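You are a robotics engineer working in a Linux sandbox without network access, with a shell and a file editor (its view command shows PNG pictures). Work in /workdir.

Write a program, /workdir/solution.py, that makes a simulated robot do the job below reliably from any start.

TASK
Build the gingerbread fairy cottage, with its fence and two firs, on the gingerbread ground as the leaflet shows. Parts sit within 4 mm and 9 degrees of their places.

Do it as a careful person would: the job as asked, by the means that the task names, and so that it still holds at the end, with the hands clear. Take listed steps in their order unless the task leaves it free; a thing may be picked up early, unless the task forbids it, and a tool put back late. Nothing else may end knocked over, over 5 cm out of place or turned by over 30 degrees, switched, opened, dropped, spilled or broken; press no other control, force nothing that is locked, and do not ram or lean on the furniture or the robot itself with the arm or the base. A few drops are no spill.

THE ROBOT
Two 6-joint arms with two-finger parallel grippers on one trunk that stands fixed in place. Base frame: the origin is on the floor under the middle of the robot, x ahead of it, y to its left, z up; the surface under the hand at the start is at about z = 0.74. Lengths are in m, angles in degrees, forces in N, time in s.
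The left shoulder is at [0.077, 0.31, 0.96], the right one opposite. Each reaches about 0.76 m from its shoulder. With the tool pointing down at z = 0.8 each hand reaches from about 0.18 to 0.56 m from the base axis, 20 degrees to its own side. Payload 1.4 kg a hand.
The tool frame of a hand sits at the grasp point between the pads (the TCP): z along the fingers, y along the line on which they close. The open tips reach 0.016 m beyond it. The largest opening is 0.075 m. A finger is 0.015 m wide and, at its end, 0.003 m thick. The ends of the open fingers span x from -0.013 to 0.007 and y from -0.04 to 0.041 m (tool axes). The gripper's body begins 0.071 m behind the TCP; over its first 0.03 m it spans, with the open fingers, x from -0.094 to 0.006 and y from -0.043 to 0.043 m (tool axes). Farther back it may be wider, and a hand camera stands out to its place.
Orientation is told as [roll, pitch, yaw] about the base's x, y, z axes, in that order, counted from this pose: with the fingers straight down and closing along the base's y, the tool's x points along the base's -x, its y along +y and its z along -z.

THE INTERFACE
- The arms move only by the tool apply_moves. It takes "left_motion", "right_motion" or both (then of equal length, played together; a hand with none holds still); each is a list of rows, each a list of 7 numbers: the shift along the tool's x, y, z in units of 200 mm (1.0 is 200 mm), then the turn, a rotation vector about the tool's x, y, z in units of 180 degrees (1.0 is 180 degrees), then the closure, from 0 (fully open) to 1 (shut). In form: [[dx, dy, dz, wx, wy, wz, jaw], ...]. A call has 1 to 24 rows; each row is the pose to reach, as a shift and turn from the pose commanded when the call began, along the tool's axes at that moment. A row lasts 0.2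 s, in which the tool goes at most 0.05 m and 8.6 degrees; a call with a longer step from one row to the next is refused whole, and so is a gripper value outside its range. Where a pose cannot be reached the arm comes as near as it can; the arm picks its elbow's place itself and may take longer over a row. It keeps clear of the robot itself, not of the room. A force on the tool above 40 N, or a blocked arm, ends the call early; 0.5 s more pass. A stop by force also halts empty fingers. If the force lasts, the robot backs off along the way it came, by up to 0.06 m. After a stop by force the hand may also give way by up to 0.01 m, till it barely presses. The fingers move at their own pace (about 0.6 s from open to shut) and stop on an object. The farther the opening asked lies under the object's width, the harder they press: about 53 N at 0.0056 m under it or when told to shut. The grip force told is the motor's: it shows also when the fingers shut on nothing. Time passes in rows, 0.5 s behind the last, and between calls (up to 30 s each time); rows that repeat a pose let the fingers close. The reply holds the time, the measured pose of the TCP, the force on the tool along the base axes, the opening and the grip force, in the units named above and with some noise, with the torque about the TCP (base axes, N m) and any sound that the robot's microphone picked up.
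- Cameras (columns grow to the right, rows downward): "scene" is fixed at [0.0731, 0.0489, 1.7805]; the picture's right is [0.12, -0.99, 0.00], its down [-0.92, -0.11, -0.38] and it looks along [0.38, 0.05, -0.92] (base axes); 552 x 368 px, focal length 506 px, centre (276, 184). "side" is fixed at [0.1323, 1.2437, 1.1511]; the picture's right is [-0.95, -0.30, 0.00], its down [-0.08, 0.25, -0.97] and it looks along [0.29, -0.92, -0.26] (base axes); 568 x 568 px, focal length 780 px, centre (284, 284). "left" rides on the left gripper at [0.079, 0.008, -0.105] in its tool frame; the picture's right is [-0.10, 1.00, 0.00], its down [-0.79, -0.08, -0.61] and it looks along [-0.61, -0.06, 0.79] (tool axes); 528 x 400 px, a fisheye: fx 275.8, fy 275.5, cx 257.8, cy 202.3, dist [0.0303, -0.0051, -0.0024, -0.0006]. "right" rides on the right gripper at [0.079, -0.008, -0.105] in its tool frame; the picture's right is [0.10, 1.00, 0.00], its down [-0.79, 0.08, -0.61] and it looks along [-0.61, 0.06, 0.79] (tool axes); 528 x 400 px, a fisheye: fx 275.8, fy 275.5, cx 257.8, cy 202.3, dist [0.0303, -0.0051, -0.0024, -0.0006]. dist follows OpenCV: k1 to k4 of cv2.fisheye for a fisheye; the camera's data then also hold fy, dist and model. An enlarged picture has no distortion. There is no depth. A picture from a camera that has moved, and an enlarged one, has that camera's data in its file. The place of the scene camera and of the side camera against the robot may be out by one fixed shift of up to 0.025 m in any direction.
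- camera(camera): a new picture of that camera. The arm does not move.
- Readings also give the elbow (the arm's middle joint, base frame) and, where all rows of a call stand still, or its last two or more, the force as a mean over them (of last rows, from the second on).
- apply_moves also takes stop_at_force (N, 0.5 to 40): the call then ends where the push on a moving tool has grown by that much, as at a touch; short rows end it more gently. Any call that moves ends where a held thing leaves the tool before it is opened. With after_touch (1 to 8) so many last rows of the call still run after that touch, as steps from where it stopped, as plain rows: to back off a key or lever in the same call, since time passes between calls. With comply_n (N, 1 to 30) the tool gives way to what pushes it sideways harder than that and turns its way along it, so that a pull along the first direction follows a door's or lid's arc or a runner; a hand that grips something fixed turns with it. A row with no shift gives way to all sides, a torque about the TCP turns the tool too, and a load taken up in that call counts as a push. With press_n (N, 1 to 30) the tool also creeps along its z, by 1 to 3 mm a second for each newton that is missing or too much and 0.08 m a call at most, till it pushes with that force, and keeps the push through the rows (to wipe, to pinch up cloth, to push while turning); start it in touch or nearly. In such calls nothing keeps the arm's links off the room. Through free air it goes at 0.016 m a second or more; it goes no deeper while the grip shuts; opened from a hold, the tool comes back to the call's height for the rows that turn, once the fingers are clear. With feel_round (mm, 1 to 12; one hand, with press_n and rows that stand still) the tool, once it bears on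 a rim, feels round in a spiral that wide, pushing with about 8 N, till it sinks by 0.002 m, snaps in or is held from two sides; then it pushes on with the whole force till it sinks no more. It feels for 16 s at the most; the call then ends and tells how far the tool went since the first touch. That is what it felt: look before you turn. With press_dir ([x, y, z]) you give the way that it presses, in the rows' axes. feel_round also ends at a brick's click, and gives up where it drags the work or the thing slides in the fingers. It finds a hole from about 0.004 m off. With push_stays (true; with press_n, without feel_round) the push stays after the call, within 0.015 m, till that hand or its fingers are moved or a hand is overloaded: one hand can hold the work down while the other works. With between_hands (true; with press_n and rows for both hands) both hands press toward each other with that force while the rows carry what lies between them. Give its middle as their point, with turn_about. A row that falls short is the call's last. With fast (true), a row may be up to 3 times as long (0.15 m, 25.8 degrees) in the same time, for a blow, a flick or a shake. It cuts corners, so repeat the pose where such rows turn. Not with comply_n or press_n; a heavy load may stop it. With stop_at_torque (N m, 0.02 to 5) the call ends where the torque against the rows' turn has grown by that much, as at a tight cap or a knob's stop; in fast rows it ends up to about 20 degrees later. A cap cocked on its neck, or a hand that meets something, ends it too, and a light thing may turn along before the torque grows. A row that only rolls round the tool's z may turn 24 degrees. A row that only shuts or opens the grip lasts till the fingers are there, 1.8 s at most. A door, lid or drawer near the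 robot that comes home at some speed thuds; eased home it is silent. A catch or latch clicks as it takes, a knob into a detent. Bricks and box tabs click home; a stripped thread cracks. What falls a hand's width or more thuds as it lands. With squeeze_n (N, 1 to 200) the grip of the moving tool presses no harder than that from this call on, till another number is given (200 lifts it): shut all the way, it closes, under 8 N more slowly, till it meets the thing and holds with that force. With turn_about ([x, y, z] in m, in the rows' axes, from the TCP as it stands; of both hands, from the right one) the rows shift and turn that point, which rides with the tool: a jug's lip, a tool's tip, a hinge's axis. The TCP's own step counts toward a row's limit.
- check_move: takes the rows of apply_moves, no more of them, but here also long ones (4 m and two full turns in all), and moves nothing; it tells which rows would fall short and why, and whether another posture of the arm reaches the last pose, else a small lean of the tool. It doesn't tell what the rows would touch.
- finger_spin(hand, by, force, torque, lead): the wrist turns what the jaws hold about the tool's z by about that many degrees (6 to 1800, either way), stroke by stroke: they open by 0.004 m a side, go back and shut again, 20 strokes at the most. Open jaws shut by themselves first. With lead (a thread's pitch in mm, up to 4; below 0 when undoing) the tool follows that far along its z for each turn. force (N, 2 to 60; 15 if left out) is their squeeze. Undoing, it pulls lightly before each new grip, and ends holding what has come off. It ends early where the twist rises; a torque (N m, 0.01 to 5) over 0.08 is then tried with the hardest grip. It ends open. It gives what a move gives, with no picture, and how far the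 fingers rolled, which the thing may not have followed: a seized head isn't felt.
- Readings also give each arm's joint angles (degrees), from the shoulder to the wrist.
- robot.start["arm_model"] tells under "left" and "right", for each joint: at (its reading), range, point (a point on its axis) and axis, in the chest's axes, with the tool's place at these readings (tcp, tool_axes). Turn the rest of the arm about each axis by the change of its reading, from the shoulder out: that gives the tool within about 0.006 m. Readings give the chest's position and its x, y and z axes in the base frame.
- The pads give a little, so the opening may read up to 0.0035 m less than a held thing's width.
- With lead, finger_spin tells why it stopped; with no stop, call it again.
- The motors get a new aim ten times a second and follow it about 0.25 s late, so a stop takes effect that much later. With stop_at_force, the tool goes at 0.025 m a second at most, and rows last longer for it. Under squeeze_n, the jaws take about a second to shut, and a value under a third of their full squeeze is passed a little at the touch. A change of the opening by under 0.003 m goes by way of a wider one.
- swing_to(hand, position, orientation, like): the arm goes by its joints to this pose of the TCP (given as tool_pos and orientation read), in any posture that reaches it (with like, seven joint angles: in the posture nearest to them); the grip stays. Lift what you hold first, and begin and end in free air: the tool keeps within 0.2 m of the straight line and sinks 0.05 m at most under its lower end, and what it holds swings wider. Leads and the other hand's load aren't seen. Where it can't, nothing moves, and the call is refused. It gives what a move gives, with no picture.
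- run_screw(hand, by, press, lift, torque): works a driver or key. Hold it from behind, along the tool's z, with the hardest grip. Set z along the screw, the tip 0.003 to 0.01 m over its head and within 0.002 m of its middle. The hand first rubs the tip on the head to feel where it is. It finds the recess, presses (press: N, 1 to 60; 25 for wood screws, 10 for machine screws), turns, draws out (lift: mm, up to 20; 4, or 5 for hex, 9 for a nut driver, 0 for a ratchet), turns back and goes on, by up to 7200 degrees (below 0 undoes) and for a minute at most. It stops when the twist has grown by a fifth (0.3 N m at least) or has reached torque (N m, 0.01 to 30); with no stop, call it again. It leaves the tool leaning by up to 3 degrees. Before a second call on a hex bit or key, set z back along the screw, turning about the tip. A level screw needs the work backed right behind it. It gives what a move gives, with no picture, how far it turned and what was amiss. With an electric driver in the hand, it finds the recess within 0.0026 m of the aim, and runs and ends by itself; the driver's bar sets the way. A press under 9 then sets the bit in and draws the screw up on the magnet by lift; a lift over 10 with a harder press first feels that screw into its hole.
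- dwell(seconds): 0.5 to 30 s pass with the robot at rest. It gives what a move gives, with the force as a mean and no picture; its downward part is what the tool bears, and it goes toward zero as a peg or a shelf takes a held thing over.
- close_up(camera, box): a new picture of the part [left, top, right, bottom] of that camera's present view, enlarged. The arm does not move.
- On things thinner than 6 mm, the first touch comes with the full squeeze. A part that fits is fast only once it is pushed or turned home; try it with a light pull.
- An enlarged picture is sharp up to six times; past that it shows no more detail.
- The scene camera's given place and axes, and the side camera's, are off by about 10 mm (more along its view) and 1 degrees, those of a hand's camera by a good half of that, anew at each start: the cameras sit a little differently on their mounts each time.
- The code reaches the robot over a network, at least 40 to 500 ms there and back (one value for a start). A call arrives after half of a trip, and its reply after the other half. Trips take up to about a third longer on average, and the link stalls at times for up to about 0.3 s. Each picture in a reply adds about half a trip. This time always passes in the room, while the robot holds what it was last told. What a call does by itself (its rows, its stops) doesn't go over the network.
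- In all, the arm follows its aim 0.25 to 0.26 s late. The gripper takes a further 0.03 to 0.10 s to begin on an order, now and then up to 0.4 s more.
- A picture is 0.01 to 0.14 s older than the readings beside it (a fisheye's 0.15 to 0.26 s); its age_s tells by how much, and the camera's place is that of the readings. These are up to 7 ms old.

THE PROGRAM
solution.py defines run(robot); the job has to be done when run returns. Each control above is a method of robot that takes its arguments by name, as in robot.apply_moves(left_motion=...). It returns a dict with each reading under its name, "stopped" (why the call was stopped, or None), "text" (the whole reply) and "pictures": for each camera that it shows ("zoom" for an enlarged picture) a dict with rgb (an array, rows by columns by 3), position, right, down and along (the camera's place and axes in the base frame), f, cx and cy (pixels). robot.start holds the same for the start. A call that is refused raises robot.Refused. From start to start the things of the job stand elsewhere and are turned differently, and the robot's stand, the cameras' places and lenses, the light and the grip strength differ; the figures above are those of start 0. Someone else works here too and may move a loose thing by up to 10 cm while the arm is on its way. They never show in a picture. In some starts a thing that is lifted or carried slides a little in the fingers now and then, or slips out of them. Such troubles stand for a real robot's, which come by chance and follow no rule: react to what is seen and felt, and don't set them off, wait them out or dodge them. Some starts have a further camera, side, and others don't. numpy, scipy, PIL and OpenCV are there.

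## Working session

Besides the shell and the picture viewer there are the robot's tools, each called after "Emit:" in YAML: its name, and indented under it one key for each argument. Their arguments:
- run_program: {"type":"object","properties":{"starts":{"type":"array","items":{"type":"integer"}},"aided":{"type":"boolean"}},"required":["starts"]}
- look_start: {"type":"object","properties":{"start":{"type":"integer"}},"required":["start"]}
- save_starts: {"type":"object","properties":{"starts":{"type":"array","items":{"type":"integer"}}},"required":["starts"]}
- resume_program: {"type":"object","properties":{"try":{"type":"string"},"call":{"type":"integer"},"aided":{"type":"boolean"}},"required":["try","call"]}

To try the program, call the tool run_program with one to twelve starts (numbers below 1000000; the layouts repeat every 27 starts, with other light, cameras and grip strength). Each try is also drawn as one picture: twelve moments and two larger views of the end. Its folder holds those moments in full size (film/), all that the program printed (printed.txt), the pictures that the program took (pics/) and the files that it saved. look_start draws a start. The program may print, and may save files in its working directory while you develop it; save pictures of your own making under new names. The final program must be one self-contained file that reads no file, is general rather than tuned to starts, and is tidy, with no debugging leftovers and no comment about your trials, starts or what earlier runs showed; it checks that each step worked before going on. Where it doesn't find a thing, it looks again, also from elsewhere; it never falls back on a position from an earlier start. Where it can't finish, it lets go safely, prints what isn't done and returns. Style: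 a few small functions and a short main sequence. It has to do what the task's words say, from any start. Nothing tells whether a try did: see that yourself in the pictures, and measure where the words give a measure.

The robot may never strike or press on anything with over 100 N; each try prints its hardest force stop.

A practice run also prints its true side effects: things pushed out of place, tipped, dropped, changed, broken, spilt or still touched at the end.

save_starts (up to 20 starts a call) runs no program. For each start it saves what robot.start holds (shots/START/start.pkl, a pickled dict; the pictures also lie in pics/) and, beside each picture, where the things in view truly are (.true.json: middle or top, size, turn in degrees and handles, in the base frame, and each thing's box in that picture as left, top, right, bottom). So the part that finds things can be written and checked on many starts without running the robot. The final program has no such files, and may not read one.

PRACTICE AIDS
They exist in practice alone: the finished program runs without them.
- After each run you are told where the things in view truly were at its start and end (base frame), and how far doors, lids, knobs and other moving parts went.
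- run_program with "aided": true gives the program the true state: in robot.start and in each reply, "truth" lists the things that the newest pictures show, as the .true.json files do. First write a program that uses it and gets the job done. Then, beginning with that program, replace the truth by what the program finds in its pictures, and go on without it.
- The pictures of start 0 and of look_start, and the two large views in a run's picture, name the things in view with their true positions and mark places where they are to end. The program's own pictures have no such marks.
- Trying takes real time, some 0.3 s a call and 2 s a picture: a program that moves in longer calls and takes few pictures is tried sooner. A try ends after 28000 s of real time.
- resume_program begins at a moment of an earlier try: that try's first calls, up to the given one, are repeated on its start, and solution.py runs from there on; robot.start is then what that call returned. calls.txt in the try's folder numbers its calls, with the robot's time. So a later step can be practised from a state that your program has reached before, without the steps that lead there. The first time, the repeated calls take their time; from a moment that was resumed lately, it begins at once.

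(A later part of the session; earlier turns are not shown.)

View /workdir/v/a.png

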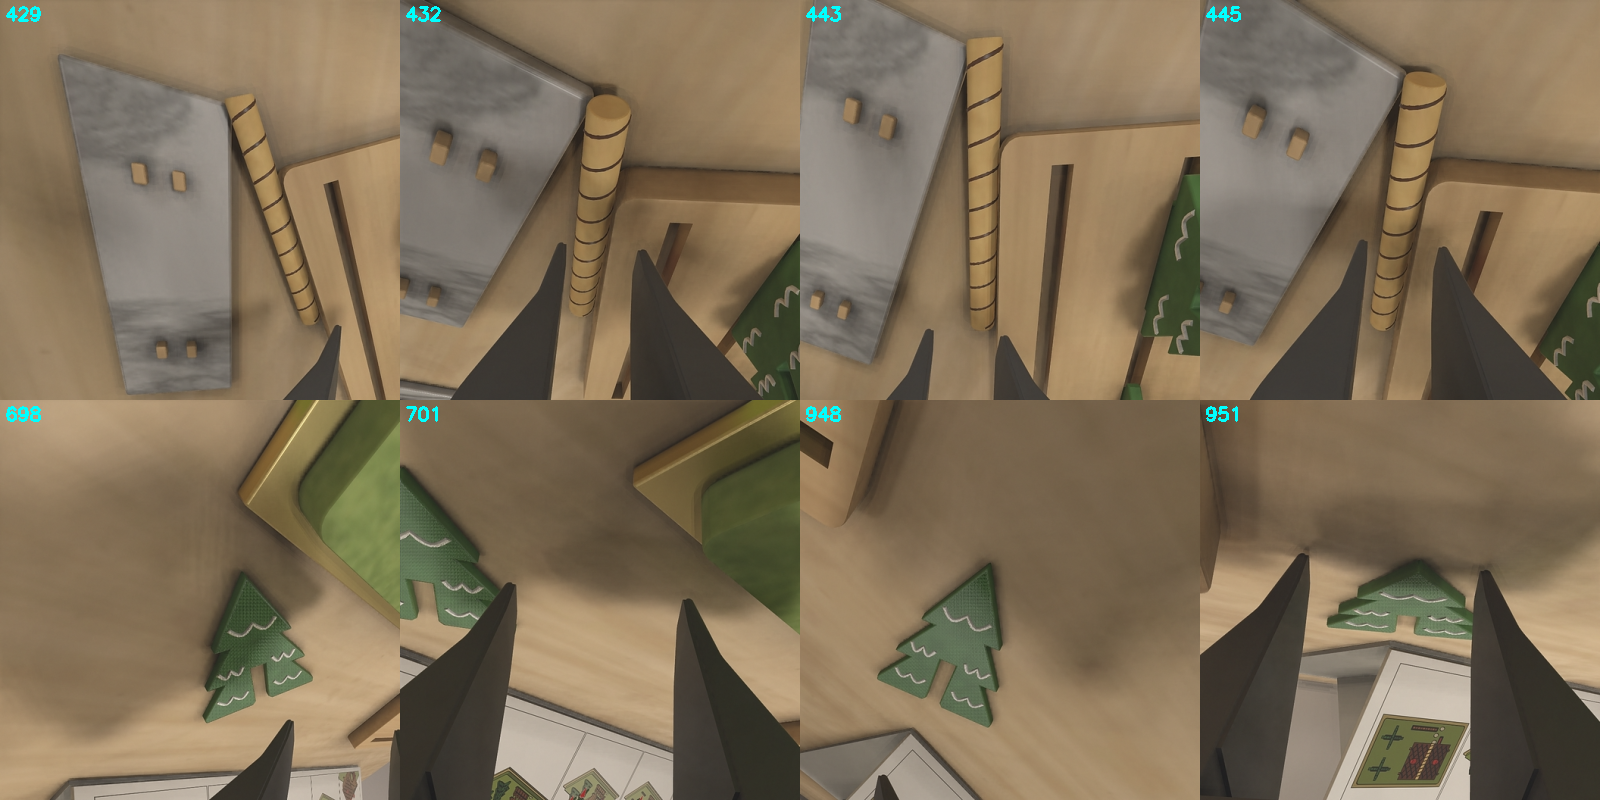

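```bash
cd /workdir && cat src/70_grips.py src/50_room.py
```

```text
# ---------------------------------------------------------------- choosing grips

HOVER = 13  # how far a part waits over the first thing that it will meet
HARSH = 32  # the cost of a way to handle a part that may well harm it
ROUND_ABOUT = {0: 4, -13: 4, 13: 4, -25: 1.5, 25: 1.5}  # leans round the roll, and how far past its axis the fingers then reach


class Grip:
    """A pose of the tool on a shape, with the width held there and how awkward it is.

    Before it grips and after it lets go, the hand has the given opening and stands back:
    along its fingers, or up the plate where it holds that by the neck.
    """

    def __init__(self, shape, T, width, cost=0.0, gap=12):
        self.T, self.width, self.cost = T, width, cost
        self.by_neck = bool(shape.necks) and abs(T[0, 1]) > 0.9 and T[1, 2] < -0.57
        self.by_horn = self.by_neck and abs(T[0, 3]) > 50  # one finger is then in the gable's slot, with little play
        self.opening = min(round(width) + (6 if self.by_horn else gap), WIDEST)
        x, y, z = put(inv(T), shape.cloud).T
        self.out = T[1, :3] if self.by_neck else -Z
        between = (np.abs(x) < 12) & (np.abs(y) < self.opening / 2 + 5)
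        self.back = 30 + 8 * self.by_horn if self.by_neck else 26 - z[between].min(initial=-6)
        self.away = T @ pose(self.out * self.back)


def twins(shape, place):
    """A place, and the same with the part turned about."""
    both = [place, place @ spin(Z if shape is ROOF else Y, 180)]
    return [T @ spin(Z, angle) for T in both for angle in ROUND_ABOUT] if shape is ROLL else both


def crowds(shape):
    """For each way in which a shape is built in: the obstacles that stand close by then, in the shape's frame."""
    items = [item for step in LEAFLET for item in step]
    for k, (other, place, _) in enumerate(items):
        for twin in twins(shape, place) if other is shape and shape in (WALL, DOOR, POINT) else ():
            points = put(inv(twin), np.concatenate([put(T, built.cloud) for built, T, _ in items[:k]]))
            yield lifted(points[(shape.distance(points) < 45) & (points[:, 1] > 25)], 0)


def face_grips(shape):
    """Fingers on both faces of a plate: for each direction the best few, and the best that fit among its neighbours.

    They cost more than grips on the edges, for they dent the plate, and a dented gable or fir stands askew.
    The dent is least where one of the fingers' steps ends just inside the plate.
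    """
    harm = 4 if shape in (WALL, FENCE, DOOR) else HARSH
    body, found, neighbours = shape.prisms[0], [], list(crowds(shape))[:2]
    x, y = (grid(np.arange(-72, 73, 3), np.arange(-66, 67, 3)) + shape.middle[:2]).T
    for angle in -120, -105, -90, -75, -60, *range(-48, 49, 8), 60, 75, 90, 105, 120:
        poses = pose(np.c_[x, y, 0 * x]) @ spin(Z, angle) @ spin(X, 90) @ shift(z=-8)
        cover = (body.rim(put(poses, grid((-6, -3, 0, 3, 6), (0,), (1, 5, 9, 13)))) < -0.5).mean(1)
        poses, cover = poses[cover > 0.6], cover[cover > 0.6]
        behind_tips = np.arange(0, 120, 2)
        depth = ((body.rim(put(poses, grid((0,), (0,), 16 - behind_tips))) < 0) * behind_tips).max(1)
        aside = np.abs(put(inv(poses), shape.middle[None])[:, 0, 0])
        cost = (angle / 50) ** 2 + aside / 25 + 4 * (1 - cover) + np.abs(depth - 22) / 12
        order = np.argsort(cost)
        order = order[depth[order] < 45]
        for flipped in poses, poses @ spin(Z, 180):
            free = order[keeps_off(hand(7), flipped[order], lifted(thin(shape.cloud, 120), 0)) > -0.1]
            chosen = []
            for k in free:
                if len(chosen) < 3 and all(norm((poses[k] - poses[j])[:3, 3]) > 15 for j in chosen):
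                    chosen.append(k)
            for crowd in neighbours if len(free) and abs(angle) < 70 else ():
                space = keeps_off(hand(19), flipped[free], crowd)
                chosen += [free[np.argmin(cost[free] + 10 / np.maximum(space, 0.1))]] * int(space.max() > 3)
            found += [Grip(shape, flipped[k], 7, cost[k] + harm, gap=9 * STRIDE - 1) for k in set(chosen)]
    return found


def crosswise_grips(shape, centre, width, depth, leans, cost, gap=12):
    """Fingers that close along y of the centre, come down its z and reach depth beyond it with their lower corner."""
    poses = {lean: shift(-lean / 13) @ spin(Y, lean) @ DOWN @ shift(z=depth - 16 - 5 * abs(np.tan(np.radians(lean)))) for lean in leans}
    return [Grip(shape, centre @ spin(Z, flip) @ T, width, cost + (lean / 35) ** 2, gap) for lean, T in poses.items() for flip in (0, 180)]


def neck_grips(shape, x, y, width):
    """Fingers that come from the top on two edges of a plate, with their lower corner in the middle of the edge."""
    centre = shift(x, y) @ spin(X, -90)
    poses = {lean: spin(Y, lean) @ DOWN @ shift(np.clip(lean / 5, -6, 6), 0, -16) for lean in range(-45, 46, 9)}
    return [Grip(shape, centre @ spin(Z, flip) @ T, width, (lean / 35) ** 2) for lean, T in poses.items() for flip in (90, -90)]


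@functools.cache
def grips(shape):
    """All ways to hold a shape."""
    if shape is ROLL:
        return [grip for along in (-40, -20, 0, 20, 40) for angle, depth in ROUND_ABOUT.items() for grip in crosswise_grips(
            shape, shift(z=along) @ spin(Z, angle) @ spin(X, -90) @ spin(Z, 90), 13, depth, range(-45, 46, 15),
            abs(along) / 25 + (angle / 12) ** 2)]
    if shape is ROOF:
        return [grip for heading in range(0, 180, 15) for grip in crosswise_grips(
            shape, shift(z=11) @ spin(Z, heading), 18, 5.5, (-48, -41, -33, -24, -12, 0, 12, 24, 33, 41), abs(np.sin(np.radians(heading))))]
    found = face_grips(shape)
    for x, y, heading, width in shape.spans:
        for centre in shift(x, y) @ spin(X, np.array([0, 180])) @ spin(Z, heading + 90):
            cramped = shape.distance(put(centre, np.outer((1, -1), Y) * (width / 2 + 12))).min() < 0
            found += crosswise_grips(shape, centre, width, 2.5, (-40, -32, -16, 0, 16, 32, 40), 2 + cramped, 7 if cramped else 12)
    return found + [grip for neck in shape.necks for grip in neck_grips(shape, *neck)]


def gentle(shape):
    return [grip for grip in grips(shape) if grip.cost < HARSH]


class Hold:
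    """An arm with a grip, and what follows: a place to put the part in, or the hold that takes it over."""

    def __init__(self, arm, grip, cost, then=None):
        self.arm, self.grip, self.cost, self.then = arm, grip, cost, then


def strain(q):
    """How awkward joint angles are; a posture that will not do counts a hundred."""
    slack = np.minimum(ease(q), 80 - np.abs(q[..., 4] - 90))
    stretch = 7 * np.exp((37 - q[..., 2]) / 5)  # with the elbow nearly straight, a degree of it is less than a millimetre
    return np.where(slack > 3, 8 / np.maximum(slack, 3) + stretch, 100)


def holds(room, part, T, move, ways):
    """The holds that can take or leave a part at the pose T, and move it from there by that shift."""
    riders = [other for other in room.parts if other.built and part is room.ground]
    obstacles = [room.things(but=[part])] * 2 + [room.things(but=[part, *riders])] * 2
    points, found = put(T, part.shape.cloud), []
    lowest = points[:, 2].min() + (15 if np.ptp(points[:, 2]) > 45 and part.shape is not ROOF else 0)
    for opening in sorted({grip.opening for grip in ways}):
        alike = [grip for grip in ways if grip.opening == opening]
        tool, away = T @ [grip.T for grip in alike], T @ [grip.away for grip in alike]
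        too_low = put(tool, hand(opening).tips)[..., 2].min(1) < lowest - 2
        for arm in room.arms:
            q = arm.solve(np.stack([tool, away, pose(move / 2) @ tool, pose(move) @ tool], 1))
            effort = strain(q).max(1) + 100 * too_low
            chosen = np.nonzero(effort < 100)[0]
            if len(chosen):
                spaces = np.min([room.clearance(arm, q[chosen, k], obstacles[k], hand(opening)) for k in range(4)], 0)
                found += [Hold(arm, alike[k], effort[k] + 10 / space, T) for k, space in zip(chosen, spaces) if space > 2]
    return found


def cheapest(found, part):
    """The best of the holds, with more chance each time, so that one which fails is not tried for ever."""
    if not found:
        raise Trouble(f"no hand can get at the {part.shape.name}")
    part.whim = min(part.whim + 0.7, 4)
    return min(found, key=lambda hold: hold.cost + hold.grip.cost + part.whim * RANDOM.random())


def takeover(grip, goal, least=5):
    """What it costs to hand a part over from a grip to the goal's.

    None where the hands would come too near, or squeeze it the same way, which crushes it.
    """
    between = inv(grip.T) @ goal.grip.T
    space = abs(between[1, 1]) < 0.6 and hand(grip.opening).distance(put(between, hand(goal.grip.opening).cloud)).min()
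    return 4.5 + between[2, 2] + 12 / space if space > least else None


def headroom(room, part):
    """How far a part has to be raised to come free."""
    heights = np.arange(5, 100, 5)
    space = keeps_off(part.shape, pose(np.outer(heights, Z)) @ part.T, room.things(but=[part]))
    if part.built and space.min() < -2.5:
        raise Trouble(f"another part rests on the {part.shape.name}")
    return max(35, heights[space < 3].max(initial=0) + 10)


def pickups(room, part, kind=grips):
    return holds(room, part, part.T, headroom(room, part) * Z, kind(part.shape))


def landings(room, part, ways):
    """The holds that can put a part in its place."""
    return [hold for twin in twins(part.shape, part.place) for hold in holds(room, part, room.ground.T @ twin, (part.entry + HOVER) * Z, ways)]


def plan(room, part, whim=0):
    """The first of the holds that bring a part to its place, or None. whim adds chance, and weighs against the present grip."""
    holder, plans = room.holder(part), []
    own = [holder.grip] if holder else []
    starts = {(hold.arm, hold.grip): hold.cost for hold in ([Hold(holder, own[0], 0)] if holder else pickups(room, part))}
    ways = grips(part.shape) + own
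    goals = landings(room, part, ways)
    for goal in goals:
        goal.cost += 4 * whim * (goal.grip in own)
    for swaps in range(3):
        for goal in goals:
            goal.cost += goal.grip.cost + whim * RANDOM.random()
        plans += [(goal.cost + starts[goal.arm, goal.grip], goal) for goal in goals if (goal.arm, goal.grip) in starts]
        if swaps == 2 or not starts or part.shape in (ROOF, ROLL) or any(cost < 14 + 12 * swaps for cost, _ in plans):
            return min(plans, key=lambda item: item[0], default=(0, None))[1]
        best = {(goal.arm, goal.grip): goal for goal in sorted(goals, key=lambda goal: -goal.cost) if goal.grip not in own}
        takers, goals = sorted(best.values(), key=lambda goal: goal.cost), []
        for arm in room.arms:
            others = [goal for goal in takers if goal.arm is not arm]
            for grip in ways:
                choice = others[:10] + thin(others[10:], 60 if (arm, grip) in starts else 12)
                options = [(cost + goal.cost, k) for k, goal in enumerate(choice) if (cost := takeover(grip, goal))]
                if options:
                    goals.append(Hold(arm, grip, min(options)[0], choice[min(options)[1]]))


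def spare_places(part, built):
    """The places of firs that are still free, if the part can stand in them."""
    host, taken = {DOOR: FORK, FORK: FORK, POINT: POINT}.get(part.shape), [other.place for other in (part, *built)]
    return [place for step in LEAFLET for shape, place, _ in step if shape is host and not any(place is other for other in taken)]


def perch(room, part):
    """A spare place where one arm can stand a part and the other can take it on to its own place, with the cost."""
    ways, standing, before = [], copy.copy(part), part.place
    for place in spare_places(part, [other for other in room.parts if other.built]):
        standing.T, part.place = room.ground.T @ place, place
        legs = plan(room, part), plan(room, standing)
        ways += [(legs[0].cost + legs[1].cost, place)] if all(legs) else []
    part.place = before
    return min(ways, key=lambda way: way[0], default=(np.inf, None))


# ---------------------------------------------------------------- moving among the things

REST = np.array([-35, -10, 85, 80, 90, -30.0])
MARGIN = 18  # how far an arm keeps from things on its way
GUARDED = np.array([(x, side * y, z) for x, y, z in ((-4, 30, 4), (-6, 49, -53), (-87, 50, -64), (88, 0, -126), (-33, 45, -30))
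                    for side in (1, -1)])  # points of the hand that the robot keeps 30 mm off its stand


class Part:
    """A thing with its pose T, which is None while it is not found, and the place and entry that it is given."""

    def __init__(self, shape, T=None):
        self.shape, self.T, self.squash = shape, T, FIRM
        self.place, self.entry, self.built, self.whim = None, 0, False, 0

    @property
    def centre(self):
        return put(self.T, self.shape.middle[None])[0]

    @property
    def racked(self):
        return self.T[2, 1] > 0.95 and self.shape is not ROLL and not self.built

    @property
    def on_table(self):
        return put(self.T, self.shape.cloud)[:, 2].min() < TABLE + 4


def keeps_off(shape, poses, obstacles):
    """How far a shape keeps from the obstacles in each of its poses, up to 40 mm."""
    middles = put(poses, shape.middle[None])[:, 0]
    reach = shape.radius + 40 + obstacles[:, 3]
    close = box_distance(obstacles[:, :3], middles.min(0), middles.max(0)) < reach
    obstacles, reach = obstacles[close], reach[close]
    which, point = np.nonzero(norm(obstacles[:, :3] - middles[:, None]) < reach)
    local = np.einsum("ni,nij->nj", obstacles[point, :3] - poses[which, :3, 3], poses[which, :3, :3])
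    least = np.full(len(poses), 40.0)
    np.minimum.at(least, which, shape.distance(local) - obstacles[point, 3])
    return least


def leg(a, b):
    return np.linspace(a, b, int(np.abs(b - a).max() / 2) + 2)


def connect(start, goal, advance):
    """Postures that lead from start to goal, or None: trees grow from both ends, with less and less margin, until they meet."""
    trees, target = ([[start]], [[goal]]), goal
    for turn in range(600):
        for tree in trees[::(-1) ** turn]:
            branch = min(tree, key=lambda branch: norm(branch[-1] - target))
            target = advance(branch[-1], target, max(MARGIN - turn / 25, MARGIN / 2))
            tree.append(branch + [target])
        if np.array_equal(trees[0][-1][-1], trees[1][-1][-1]):
            return trees[0][-1] + trees[1][-1][-2::-1]
        aloft = RANDOM.uniform(0.3, min(0.8 + turn / 10, 3)) * RANDOM.normal((0, -14, -3, 6, 0, 0), (8, 10, 12, 10, 10, 10))
        target = np.clip(start + np.clip(RANDOM.uniform(-0.3, 1.3), 0, 1) * (goal - start) + aloft, *(LIMITS + (8, -8)).T)
    return None


class Room:
    """The two arms and what is known to stand about."""

    def __init__(self, robot):
        self.arms = Arm(robot, "left"), Arm(robot, "right")
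        self.ground, self.parts = Part(GROUND), [Part(shape) for step in LEAFLET for shape, _, _ in step]
        self.leaflet = self.racks = self.boards = np.zeros((0, 3))  # points on them
        self.table = None  # the corners of the part of it that is known
        self.handled = False  # from then on parts may be dented, or lie as they fell

    @property
    def floor(self):
        """Nothing unknown stands higher than this."""
        lost = [part.shape for part in self.parts if part.T is None and part.shape not in (ROOF, ROLL)]
        return max([LAWN + 7] + [RACK + shape.cloud[:, 1].max() for shape in lost])

    def fence_off_leaflet(self):
        """Notes the nearest place where the leaflet can stand, leaning back behind the ground and the parts."""
        y, up = grid(self.ground.T[1, 3] + np.arange(-250, 451, 20), np.arange(0, 270, 20)).T
        foot = put(self.ground.T, grid((-160, 160), (-110, 110), (0,)))[:, 0].max() + 10 + 0 * y
        for part in self.known():
            foot = np.maximum(foot, (np.abs(y - part.centre[1]) < 150) * (put(part.T, part.shape.cloud)[:, 0].max() + 40))
        self.leaflet = np.c_[foot + 0.45 * up, y, TABLE + up]

    def other(self, arm):
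        return self.arms[arm is self.arms[0]]

    def free_arm(self, y):
        """The arm for that side of the table, or the other if it holds something."""
        arm = self.arms[int(y < 40)]
        return self.other(arm) if arm.load else arm

    def holder(self, part):
        return next((arm for arm in self.arms if arm.load is part), None)

    def known(self, but=()):
        return [part for part in self.parts if part.T is not None and part not in but]

    def blockers(self, but=()):
        return [(part.shape, part.T) for part in (self.ground, *self.parts) if part.T is not None and part not in but]

    def found(self, part, T):
        """Notes a part's pose. What is built moves with the ground."""
        if part is self.ground and part.T is not None:
            for other in self.known():
                other.T = T @ inv(part.T) @ other.T if other.built else other.T
        if part.shape is ROLL and not self.holder(part):
            T = T @ spin(Z, np.degrees(np.arctan2(-T[2, 0], T[2, 1])))
        part.T = T
        if self.holder(part):
            self.holder(part).grasp = inv(T) @ self.holder(part).T

    def things(self, but=()):
        """Points on the things to keep off, each with a radius."""
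        return lifted(np.concatenate([self.leaflet] + [put(part.T, part.shape.cloud) for part in self.known(but)]), 0)

    def limbs(self, arm):
        """The same for an arm, as it stands and where it is bound."""
        poses = np.r_[[arm.T], arm.bound]
        return np.r_[lifted(put(poses, arm.hand.cloud).reshape(-1, 3), 0), lifted(arm.balls(arm.solve(poses)).reshape(-1, 3), 72)]

    def obstacles(self, arm):
        return np.r_[self.things(but=[arm.load]), self.limbs(self.other(arm))]

    def clearance(self, arm, q, obstacles, at_work=None):
        """How far the arm and its load keep from the obstacles, the table and the trunk, at each of the joint angles.

        Given a hand at_work, it is told for that hand without a load, and the fingertips may go low.
        """
        T, balls, gripper = arm.tool(q), arm.balls(q), at_work or arm.hand
        least, outer = keeps_off(gripper, T, obstacles), [gripper.corners] + ([] if at_work else [gripper.tips])
        if arm.load and not at_work:
            outer.append(put(inv(arm.grasp), thin(arm.load.shape.cloud, 80)))
            least = np.minimum(least, keeps_off(arm.load.shape, T @ inv(arm.grasp), obstacles))
        x, y, z = np.moveaxis(put(T, np.concatenate(outer)), -1, 0)
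        least = np.minimum(least, np.min([z - self.floor, x - 70, np.hypot(x - 70, np.abs(y) - 300) - 60, np.maximum(x - 150, z - 920)], (0, -1)))
        x, _, z = np.moveaxis(put(arm.told(q), GUARDED), -1, 0)
        least = np.minimum(least, np.hypot(np.maximum(x - 150, 0), np.maximum(z - 847, 0)).min(-1) - 34)
        least = np.minimum(least, balls[..., 2].min(-1) - 45 - self.floor)
        high = obstacles[obstacles[:, 2] > 830]
        high = np.r_[high[high[:, 3] > 0], thin(high, 150)]
        return np.minimum(least, (norm(balls[:, :, None] - high[:, :3]) - high[:, 3]).min((1, 2), initial=999) - 50)

    def route(self, arm, goal):
        """Joint angles that lead clear of everything to the goal, or None. Near its ends the way may be as tight as they are."""
        ends, obstacles = np.array([arm.aim, goal]), self.obstacles(arm)
        tight = self.clearance(arm, ends, obstacles) - 2

        def advance(a, b, margin):
            """How far the arm gets from a towards b."""
            path = leg(a, b)
            needed = np.minimum(margin, (tight + norm(path[:, None] - ends) * margin / 36).min(1))
            for k in range(0, len(path), 12):
                blocked = self.clearance(arm, path[k:k + 12], obstacles) < needed[k:k + 12]
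                if blocked.any():
                    return path[max(k + blocked.argmax() - 3, 0)]
            return b

        ways = connect(*ends, advance)
        if ways is None:
            return None
        ways, path = [*np.linspace(ways[:-1], ways[1:], 3, endpoint=False, axis=1).reshape(-1, 6), goal], []
        while len(ways) > 1:
            k = next((k for k in range(len(ways) - 1, 1, -1) if advance(ways[0], ways[k], MARGIN) is ways[k]), 1)
            path, ways = [*path, *leg(ways[0], ways[k])], ways[k:]

    def travel(self, arm, goal, rest=0):
        path = self.route(arm, goal)
        other = self.other(arm)
        if path is None and not other.load:
            self.park(other)
            path = self.route(arm, goal)
        if path is None:
            raise Trouble(f"no free way for the {arm.name} arm")
        arm.follow(path, rest=rest)

    def park(self, arm):
        if norm(arm.aim - REST) > 1:
            path = self.route(arm, REST)
            if path is None:
                raise Trouble(f"no free way back for the {arm.name} arm")
            arm.follow(path)

    def stands(self, arm, target, near, far, count=5000):
        """Random postures from which the arm's camera sees the target clear of its fingers, and the camera's places."""
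        heading, dip, roll, up, aside = RANDOM.uniform((0, 95, 0, -24, -22), (360, 180, 360, -12, 22), (count, 5)).T
        camera = (pose(target) @ spin(Z, heading) @ spin(Y, dip) @ pose(np.outer(-RANDOM.uniform(near, far, count), Z))
                  @ spin(Z, roll) @ spin(X, up) @ spin(Y, aside))
        q = arm.solve(camera @ inv(arm.mount))
        fine = (ease(q) > 6) & (np.abs(q[:, 4] - 90) < 65)
        return q[fine], camera[fine, :3, 3]
```

```bash
cd /workdir && cat src/40_arm.py src/65_find.py
```

```text
# ---------------------------------------------------------------- the arms

LIMITS = np.array([[-148, 173], [-88, 118], [34, 175], [-88, 88], [2, 178], [-118, 118]])
UPPER_ARM, FOREARM, KINK = 264, np.hypot(245, 60), np.arctan2(60, 245)
DOWN = spin(Y, 180)
WIDEST = 75
STRIDE = 1.49  # fingers that shut gently do so in steps of this length
SLACK = 0.35  # empty fingers show less force than this
STICK = np.array([0.6, 1, 1.2, 1, 0.9, 0.9])  # how far each joint's aim has to move before the joint follows
SOFTNESS = np.array([1, 1, 1, 8, 8, 8])  # how far each joint yields to the same torque
LAG = np.array([0.08, 0.3, 0.1, 0.1, 0.2, 0.12])  # how far a slowly moving joint trails its aim


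def chain(side, q):
    """The frames of shoulder, elbow, forearm's end, wrist and tool at the joint angles q."""
    q = np.moveaxis(q, -1, 0)
    shoulder = shift(60, 300 * side, 960) @ spin(Z, -side * q[0]) @ shift(20) @ spin(Y, q[1])
    elbow = shoulder @ shift(z=UPPER_ARM) @ spin(Y, q[2])
    bend = elbow @ shift(-60, 0, 245) @ spin(Y, q[3])
    wrist = bend @ shift(z=74) @ spin(X, side * (90 - q[4]))
    return shoulder, elbow, bend, wrist, wrist @ spin(Z, -side * q[5]) @ shift(44, 0, 166.5)


def joints(side, T):
    """The joint angles for tool poses; too far a pose gives a straight elbow."""
    x, y, z = np.moveaxis(put(T, np.array([[-44, 0, -166.5]]))[..., 0, :] - (60, 300 * side, 960), -1, 0)
    turn = np.arctan2(y, x)
    R = spin(Z, -np.degrees(turn)) @ T
    pitch = np.arctan2(R[..., 0, 2], R[..., 2, 2]) % (2 * np.pi)
    lean, roll = np.arcsin(-R[..., 1, 2].clip(-1, 1)), np.arctan2(R[..., 1, 0], R[..., 1, 1])
    out, up = np.hypot(x, y) - 20 - 74 * np.sin(pitch), z - 74 * np.cos(pitch)
    fold = np.arccos(((out ** 2 + up ** 2 - UPPER_ARM ** 2 - FOREARM ** 2) / (2 * UPPER_ARM * FOREARM)).clip(-1, 1))
    lift = np.arctan2(out, up) - np.arctan2(FOREARM * np.sin(fold), UPPER_ARM + FOREARM * np.cos(fold))
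    angles = -side * turn, lift, fold + KINK, pitch - lift - fold - KINK, np.pi / 2 - side * lean, -side * roll
    return np.degrees(np.stack(angles, -1))


def ease(q):
    """How many degrees the joints keep from their limits."""
    return np.minimum(q - LIMITS[:, 0], LIMITS[:, 1] - q).min(-1)


def box_distance(points, low, high):
    return np.maximum(np.subtract(low, points), points - high).max(-1)


class Hand:
    """The shape of a gripper with its camera, in the tool's frame."""
    middle, radius, covers = np.array([0, 0, -95]), 135, ()
    corners = np.r_[grid((-97, 7), (-45, 45), (-69, -100)), grid((70, 92), (-15, 15), (-109,)), grid((109,), (-15, 15), (-128, -145)),
                    grid((-76, -12), (-32, 32), (-205,))]

    def __init__(self, opening):
        self.opening = opening
        self.tips = grid((-7, 7), (-opening / 2 - 3, opening / 2 + 3), (16,))

    def distance(self, points):
        x, y, z = np.moveaxis(points, -1, 0)
        side, back = np.abs(y) - self.opening / 2, np.interp(z, (-62, -47, -26, 16), (-95, -65, -41, -7))
        finger = np.max([x - 7, 0.75 * (back - x), z - 16, -71 - z, -side, side - 3 - 0.15 * (16 - z)], 0)
        motor = np.max([np.hypot(x + 44, y) - 32, z + 100, -205 - z], 0)
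        boxes = [box_distance(points, *ends) for ends in (((-97, -45, -100), (7, 45, -69)),
                 ((66, -20, -148), (111, 20, -104)), ((-44, -15, -145), (65, 15, -120)))]
        return np.min([finger, motor, *boxes], 0)

    def cloud(self):
        points = grid(np.arange(-97, 112, 8), np.arange(-56, 57, 8), np.arange(-200, 17, 8))
        fingers = grid((-6, 6), (-self.opening / 2 - 2, self.opening / 2 + 2), np.arange(16, -40, -5))
        return np.r_[points[np.abs(self.distance(points) + 3) < 4], self.tips, fingers]


@functools.cache
def hand(opening):
    return Hand(opening)


def camera_pose(picture):
    T = pose(np.multiply(picture["position"], 1000))
    T[:3, :3] = Rotation.from_matrix(np.transpose([picture[k] for k in ("right", "down", "along")])).as_matrix()
    return T


class Arm:
    """One arm. q is what its motors read and aim is what they were last told; T is where the tool truly is."""

    def __init__(self, robot, name):
        self.robot, self.name, self.side = robot, name, 1 if name == "left" else -1
        self.offset, self.base, self.cast = np.zeros(6), np.eye(4), np.zeros(2)
        self.load = self.grasp = None
        self.bound = np.zeros((0, 4, 4))  # poses of the tool that it is about to take
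        self.read(robot.start)
        self.aim, self.opening = self.q, self.width
        self.lens = robot.start["pictures"][name]
        self.mount = self.told_mount = inv(self.T) @ camera_pose(self.lens)

    def told(self, q):
        return chain(self.side, q)[-1]

    def tool(self, q):
        return self.base @ self.told(q + self.offset)

    def solve(self, T):
        return joints(self.side, inv(self.base) @ T) - self.offset

    @property
    def T(self):
        return self.tool(self.q)

    @property
    def hand(self):
        return hand(round(max(self.opening, self.width)))

    @property
    def grip(self):
        return Grip(self.load.shape, self.grasp, max(self.width + 1, 7), gap=6)

    def balls(self, q):
        """The middles of balls of 50 mm radius that cover the links."""
        _, elbow, bend, wrist, _ = (self.base @ link for link in chain(self.side, q + self.offset))
        return np.concatenate([put(elbow, np.array([[0, 0, -90], [0, 0, 0], [-60, 0, 70], [-60, 0, 150]])),
                               put(bend, np.array([[0, 0, 0], [-60, 0, 74]])), put(wrist, np.zeros((1, 3)))], -2)

    def give(self, way):
        """How the joints yield to a push on the tool that moves it a millimetre along the way."""
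        levers = (self.tool(self.q + np.eye(6)) - self.T)[:, :3, 3] @ way
        return SOFTNESS * levers / (SOFTNESS @ levers ** 2)

    def call(self, control, **arguments):
        try:
            return getattr(self.robot, control)(**arguments)
        except self.robot.Refused as refusal:
            raise Trouble(f"the {self.name} arm refused: {refusal}") from refusal

    def read(self, reply):
        told = pose(np.multiply(reply[self.name + "_tool_pos"], 1000))
        told[:3, :3] = Rotation.from_euler("xyz", reply[self.name + "_orientation"], degrees=True).as_matrix()
        self.note(told @ DOWN)
        self.width, self.squeeze = reply[self.name + "_width"] * 1000, reply[self.name + "_finger_force"]

    def note(self, told):
        self.q = joints(self.side, told)
        if self.load:
            self.load.T = self.T @ inv(self.grasp)

    def anchor(self):
        """Tells the arm to stay where it is, so that its aim is known."""
        self.aim, T = self.q, self.told(self.q)
        angles = Rotation.from_matrix((T @ inv(DOWN))[:3, :3]).as_euler("xyz", degrees=True)
        self.read(self.call("swing_to", hand=self.name, position=(T[:3, 3] / 1000).tolist(), orientation=angles.tolist()))

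    def effort(self, path):
        """How much of a row each step from the present aim along the joint angles takes at full pace."""
        path = np.r_[[self.aim], path]
        T = self.told(path)
        steps = gap(T[:-1], T[1:])
        return np.max([norm(steps[:, :3]) / 46, norm(steps[:, 3:]) / 8, np.abs(np.diff(path, axis=0)).max(1) / 12], 0)

    def play(self, path, **options):
        """Plays joint angles, one set to a row unless the step is too long."""
        path = np.concatenate([np.linspace(a, b, int(0.96 * rows) + 2)[1:] for a, b, rows in zip([self.aim, *path], path, self.effort(path))])
        for part in np.array_split(path, -(-len(path) // 24)):
            steps = gap(self.told(self.aim), self.told(part)) / (200, 200, 200, 180, 180, 180)
            rows = np.c_[steps, np.full(len(steps), np.clip(1 - self.opening / WIDEST, 0, 1))]
            reply = self.call("apply_moves", **{self.name + "_motion": rows.tolist()}, **options)
            self.aim = part[-1]
            self.read(reply)
            halted = reply["stopped"] or next((key for key in reply if "out of reach" in key), None)
            if halted or self.load and self.squeeze < SLACK:
                self.read(self.call("dwell", seconds=2))
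            if halted:
                self.anchor()
            if self.load and self.squeeze < SLACK:
                lost, self.load = self.load, None
                raise Trouble(f"the {lost.shape.name} slipped out of the {self.name} hand")
            if halted:
                raise Trouble(f"the {self.name} arm was stopped: {halted}")

    def follow(self, path, pace=1.0, rest=0):
        """Goes along close-set joint angles, starting and ending gently."""
        marks = np.r_[0, np.cumsum(self.effort(path) + 1e-9)]
        rows = np.cumsum([0.5] + [1] * int(marks[-1] / pace) + [0.5] + [0] * rest)
        self.play(np.transpose([np.interp(rows / rows[-1] * marks[-1], marks, column) for column in np.r_[[self.aim], path].T]))

    def slide(self, T, pace=0.6, rest=0):
        """Takes the tool straight to the pose, or as far as the joints allow."""
        start = self.tool(self.aim)
        path = self.solve(start @ nudge(np.linspace(0, gap(start, T), 12)))
        possible = np.logical_and.accumulate(ease(path) >= min(ease(self.aim) - 0.1, 0))
        self.follow(path[possible], pace, rest)
        if not possible.all():
            raise Trouble(f"the {self.name} arm is at the end of its reach")

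    def stroke(self, start, end, beyond, trim):
        """Goes slowly from start to end and some mm beyond, so that every joint arrives with its friction taken up.

        trim is added to the joints' aim. Gives how far beyond the end the tool got, and the joints' miss apart from that.
        """
        way = unit(end[:3, 3] - start[:3, 3])
        first, last, far = self.solve(np.array([start, end, pose(way * beyond) @ end]))
        sense = np.where(last - first > -0.02, 1, -1)
        first -= sense * np.maximum(0, STICK - 0.6 * np.abs(last - first))
        self.play(np.r_[[first], np.linspace(first, last, 8), np.linspace(last, far, 4)[1:]] + sense * LAG + trim)
        passed = way @ (self.T - end)[:3, 3]
        return passed, self.solve(pose(way * passed) @ end) - self.q

    def close_in(self, start, end, beyond, trim, leeway, point=np.eye(4)):
        """Repeats a stroke and mends the trim, until a point that rides with the tool arrives within the leeway of its line."""
        for _ in range(4):
            passed, miss = self.stroke(start, end, beyond, trim)
            if passed > -1.5 and norm(gap(self.tool(self.q + miss) @ point, self.T @ point)[:3] / leeway) < 1:
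                break
            trim += 0.75 * miss
            beyond += 1.5 * (-6 < passed < -1)
        return passed

    def jaws(self, opening, rows=1):
        self.opening = opening
        self.play([self.aim] * rows)

    def poise(self):
        """Opens the fingers anew until they stand just as they were told."""
        wanted = self.opening
        for _ in range(8):
            if abs(self.width - wanted) > 0.32:
                self.jaws(wanted + 4)
                self.jaws(wanted)

    def clasp(self, width, force):
        """Shuts the fingers gently and only a little beyond the width, for the parts crush. Tells if they hold something.

        Where a part yields under them, the call ends early and is repeated.
        """
        for opening in width - 3, width - 3.1, width - 3.35:
            self.opening = opening
            for _ in range(3):
                with contextlib.suppress(Trouble):
                    self.play([self.aim] * 10, squeeze_n=force)
                    break
            if self.squeeze > 0.3 * force:
                return self.width < width + 3
            self.jaws(width + 6)
        return False

    def photo(self, target, radius):
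        """An enlarged picture of a ball of space."""
        x, y, z = put(inv(self.T @ self.mount), target[None])[0]
        size = np.array(self.lens["rgb"].shape[1::-1])
        spot = self.lens["f"] * np.arctan2(np.hypot(x, y), z) * unit(np.array([x, y])) + (self.lens["cx"], self.lens["cy"])
        half = np.clip(self.lens["f"] * np.arctan2(radius, norm(np.array([x, y, z]))), 40, 190)
        spot = spot.clip(half, size - half)
        box = np.r_[spot - half, spot + half].round().tolist()
        picture = self.call("close_up", camera=self.name, box=box)["pictures"]["zoom"]
        self.note(camera_pose(picture) @ inv(self.told_mount))
        return picture
# ---------------------------------------------------------------- finding and measuring the parts

PATCHES = [(560, 400), (330, 500), (330, 250), (540, -230), (330, -130), (560, -30), (560, 170), (330, -380), (560, -450)]


def masked(room, views, but=()):
    for view in views:
        view.blockers = view.hands + room.blockers(but)
    return views


def rests(shape, fallen=False):
    """The ways in which a loose thing rests: lying on the table, a board or the lawn, standing in a rack, or as it fell."""
    if shape is GROUND:
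        return np.array([shift(z=LAWN)])
    if shape is ROLL:
        poses = [shift(z=z + 6.5) @ UPRIGHT for z in (TABLE, TABLE + 8, LAWN)]
    else:
        poses = [shift(z=z + 3.5) for z in (TABLE, TABLE + 8, LAWN)] + [shift(z=RACKED) @ UPRIGHT] * (0 if shape is ROOF else 4)
    if not fallen:
        return np.array(poses)
    tilted = spin(X, RANDOM.uniform(0, 70, 700) + 90 * (shape is ROLL)) @ spin(Z, RANDOM.uniform(0, 360, 700))
    tilted[:, 2, 3] = RANDOM.choice((TABLE, RACK), 700) - put(tilted, shape.cloud)[..., 2].min(1)
    return np.r_[poses * 70, tilted]


def best_pose(shape, poses, views):
    """The best pose bred from the given ones, with its rating and its agreement."""
    if not len(poses):
        return None, 0, 0
    poses, ratings = seek(shape, poses, np.full(6, 3.0), views)
    (T,), agreement = fit([(shape, poses[0], [4] * 6, FIRM)], views, reaches=(4, 3, 2, 1.5, 1))
    return T, ratings[0], agreement.mean()


def overlaps(room, shape, T):
    """Whether a pose fills the same space as a part that is known."""
    return any(np.mean(part.shape.distance(put(inv(part.T) @ T, shape.cloud)) < 1) > 0.15 for part in room.known())


def identify(room, arm, wanted, lead, overview):
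    """Looks closer at a lead, and notes which of the wanted parts it is. Tells if it is any."""
    rivals = {part.shape: part for part in wanted if part.T is None and part.shape.colour == lead.shape.colour}
    views, radius = [overview], lead.shape.radius + 35
    for least in 0.45, 0.42, 0.38:
        vantage(room, arm, [lead], lead.centre, radius, [view.T[:3, 3] for view in views[-1:]])
        views, results = masked(room, [views[-1], snap(room, arm, lead.centre, radius)]), []
        for shape, part in rivals.items():
            poses = guesses(views[-1], shape, rests(shape, room.handled))
            poses = np.r_[poses[norm(put(poses, shape.middle[None])[:, 0] - lead.centre) < 50], [lead.T] * 20]
            T, rating, agreement = best_pose(shape, poses, views)
            results.append((rating * (not overlaps(room, shape, T)), agreement, part, T))
        rating, agreement, part, T = max(results, key=lambda result: result[0] * result[1])
        if rating * agreement > least and agreement > 0.4:
            room.found(part, T)
            return True
        if rating < 0.7:
            break
        lead = Part(part.shape, T)
    return False


def follow_leads(room, arm, wanted, overview, least):
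    """Looks closer at whatever in the overview resembles a wanted part with at least that rating and agreement."""
    for shape in dict.fromkeys(part.shape for part in wanted):
        mistaken = []
        while any(part.T is None and part.shape is shape for part in wanted) and len(mistaken) < 3:
            overview.blockers = overview.hands + room.blockers() + mistaken
            T, *merits = best_pose(shape, guesses(overview, shape, rests(shape, room.handled)), [overview])
            if np.any(np.less(merits, least)):
                break
            if not identify(room, arm, wanted, Part(shape, T), overview):
                mistaken.append((shape, T))


def search(room, wanted, patches):
    """Looks over the patches of the table, each time round from another side and less choosily, until all are found."""
    for heading, least in (0, (0.8, 0.3)), (60, (0.7, 0.15)), (-60, (0.6, 0)):
        for x, y in patches:
            arm = room.free_arm(y)
            with contextlib.suppress(Trouble):
                follow_leads(room, arm, wanted, overlook(room, arm, np.array([x, y, LAWN]), 200, heading), least)
            if all(part.T is not None for part in wanted):
                return
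    raise Trouble("not to be found: " + ", ".join(part.shape.name for part in wanted if part.T is None))


def level(T):
    """The pose of the ground, made to lie flat on the table."""
    return shift(T[0, 3], T[1, 3], LAWN) @ spin(Z, np.degrees(np.arctan2(T[1, 0], T[0, 0])))


def doubt(part):
    """How far a part may be from where it is presumed, along and about its own axes."""
    return (6, 6, 2, 0.12, 0.12, 3) if part.shape is GROUND else (6, 6, 6, 4, 4, 4)


def seek_nearby(part, views):
    """A fresh guess at a part's pose. The icing of the ground and of a roof also fits one line off, so that is tried as well."""
    middle, spread = pose(part.shape.middle), (25, 25, 2, 1, 1, 4) if part.shape is GROUND else 9
    about = part.T @ middle @ nudge(RANDOM.normal(size=(20000, 6)) * spread) @ inv(middle)
    T = seek(part.shape, about, np.full(6, 3.0), views)[0][0]
    if part.shape is GROUND:
        rivals = [level(T), *level(part.T) @ pose(grid((0, 12, -12), (0, 12, -12), (0,)))]
    elif part.shape is ROOF:
        rivals = [T, *part.T @ pose(grid((0, 1, -1), (0, 1, -1)) @ ((13, 13, 0), (13, -13, 0)))]
    else:
        return T
    return max(rivals, key=lambda T: fit([(part.shape, T, doubt(part), FIRM)], views, reaches=(5, 4, 3, 2, 1))[1].sum())


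def measure(room, parts, views):
    """Fits the parts, with the ground last, to the views as the last camera sees them. Tells if all agree.

    What agrees poorly is sought anew nearby. Ground and roofs have to agree well for that, as their like lines half fit one another.
    """
    poses, views = [level(part.T) if part is room.ground else part.T for part in parts], masked(room, views, but=parts)
    results = []
    for again in True, False:
        fitted, agreement = fit([(part.shape, T, doubt(part), part.squash) for part, T in zip(parts, poses)], views)
        second, best = np.sort(agreement)[:, -2:].T[[0, -1]]
        if min(best) > (0.4 if len(views) < 3 else 0.32) and min(second) > 0.2:
            results.append((agreement.sum(), fitted))
        doubted = (best < [{GROUND: 0.62, ROOF: 0.56}.get(part.shape, 0.4) for part in parts]) | (second < 0.2)
        if not (again and doubted.any()):
            break
        poses = [seek_nearby(part, views) if poor else T for part, T, poor in zip(parts, poses, doubted)]
    for part, T in zip(parts[::-1], max(results, key=lambda result: result[0])[1][::-1]) if results else ():
        room.found(part, T)
    return bool(results)


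def scene(room, part):
    """The middle and the radius of a ball that takes in a part over its place, and enough of the ground."""
    lower = 45 * (part.shape is ROLL)
    return (part.centre + put(room.ground.T @ part.place, part.shape.middle[None])[0]) / 2 - lower * Z, part.shape.radius + 46 + lower


def examine(room, arm, parts, views, least=1, wanted=lambda: True):
    """Measures the parts in at least so many views; the arm adds pictures from new places until they show what is wanted."""
    while not (len(views) >= least and measure(room, parts, views) and wanted()):
        if len(views) == least + 2:
            return False
        target, radius = scene(room, parts[0]) if len(parts) > 1 else (parts[0].centre, parts[0].shape.radius + 23)
        vantage(room, arm, parts, target, radius, [view.T[:3, 3] for view in views])
        views.insert(0, snap(room, arm, target, radius))
    return True


def locate_ground(room):
    """Measures the ground, and looks for it if it has been moved. Gives the views that show it."""
    arm, views = room.free_arm(room.ground.T[1, 3]), []
    if examine(room, arm, [room.ground], views):
        return views
    for heading in 0, 60, -60, 30, -30:
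        view = overlook(room, arm, room.ground.T[:3, 3], 240, heading)
        seen = sight_ground(room, view, None)
        if seen is not None:
            room.found(room.ground, view.T @ seen)
            return [view]
    raise Trouble("the ground is not to be found")


def search_again(room, part):
    """Searches for a part that is not where it was, and for the loose ones round it, which may have gone with it."""
    spot = part.centre[:2]
    last = {other: other.T for other in room.known() if other is part or
            not other.built and not room.holder(other) and norm(other.centre[:2] - spot) < 190}
    for other in last:
        other.T = None
    with contextlib.suppress(Trouble):
        patches = sorted([tuple(spot)] + PATCHES, key=lambda patch: norm(patch - spot))
        search(room, list(last), patches[:2] if part.built else patches)
    missing = [other for other in last if other.T is None]
    for other in missing:
        other.T = last[other]
    if part in missing:
        raise Trouble(f"the {part.shape.name} is not to be found")


def look_at(room, part):
    """Measures a part where it is presumed, with the ground if it stands on it. Gives the views that show it, if any do."""
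    on_ground = norm(offset(room, part, part.shape.middle)[:3]) < 35
    arm, parts, views = room.free_arm(part.centre[1]), [part] + [room.ground] * bool(on_ground), []
    if not examine(room, arm, parts, views, least=len(parts)):
        return []
    if on_ground and not seated(room, part):  # a second opinion, before a hand is laid on the cottage
        examine(room, arm, parts, views, least=len(views) + 1)
    return views


def locate(room, part):
    """Measures a part that no hand holds: where it was, else in its place if that is near, else anywhere. Gives the views."""
    last, views = part.T, look_at(room, part)
    if not views and norm(offset(room, part, part.shape.middle)[:3]) < part.entry + 2 * HOVER:
        part.T = room.ground.T @ twin_of(room, part, last)
        views = look_at(room, part)
    if not views:
        part.T = last
        search_again(room, part)
        views = look_at(room, part)
    if not views:
        raise Trouble(f"the {part.shape.name} cannot be made out")
    return views


def marble(room, spot):
    """Points on the marble boards round a spot of the table; they are bluer than the wood, and about as bright."""
    view = overlook(room, room.free_arm(spot[1]), spot, 200, 0)
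    points = spot + grid(range(-70, 151, 8), range(-170, 171, 8), (0,))
    layers = sample(cv2.GaussianBlur(view.layers, (0, 0), 3), view.pixels(put(inv(view.T), points))[None])[0]
    shown = (layers[:, 2] > np.percentile(layers[:, 2], 70) - 0.2) & in_sight(view.T[:3, 3], points, view.hands + room.blockers())
    warmth = layers[shown, :2].sum(1)
    return points[shown][warmth < np.percentile(warmth, 70) - 0.24]


def points_on(parts):
    return np.concatenate([put(part.T, thin(part.shape.cloud, 60)) for part in parts] + [np.zeros((0, 3))])


def survey(room):
    """Finds all the parts, and notes the racks, the boards and how far the table is sure to reach."""
    search(room, room.parts, PATCHES)
    room.fence_off_leaflet()
    room.racks = points_on(part for part in room.parts if part.shape not in (ROOF, ROLL))
    room.boards = points_on(part for part in room.parts if part.shape in (ROOF, ROLL) and not part.on_table)
    borne = np.r_[points_on([room.ground]), room.racks, room.boards, [part.centre for part in room.parts]][:, :2]
    room.table, front = (borne.min(0), borne.max(0)), points_on([room.ground, *room.parts])[:, 0].min()
    for side in 1, -1:
        with contextlib.suppress(Trouble):
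            room.boards = np.r_[room.boards, marble(room, np.array([front + 90, room.ground.T[1, 3] + 200 * side, TABLE + 8]))]
    room.handled = True
```

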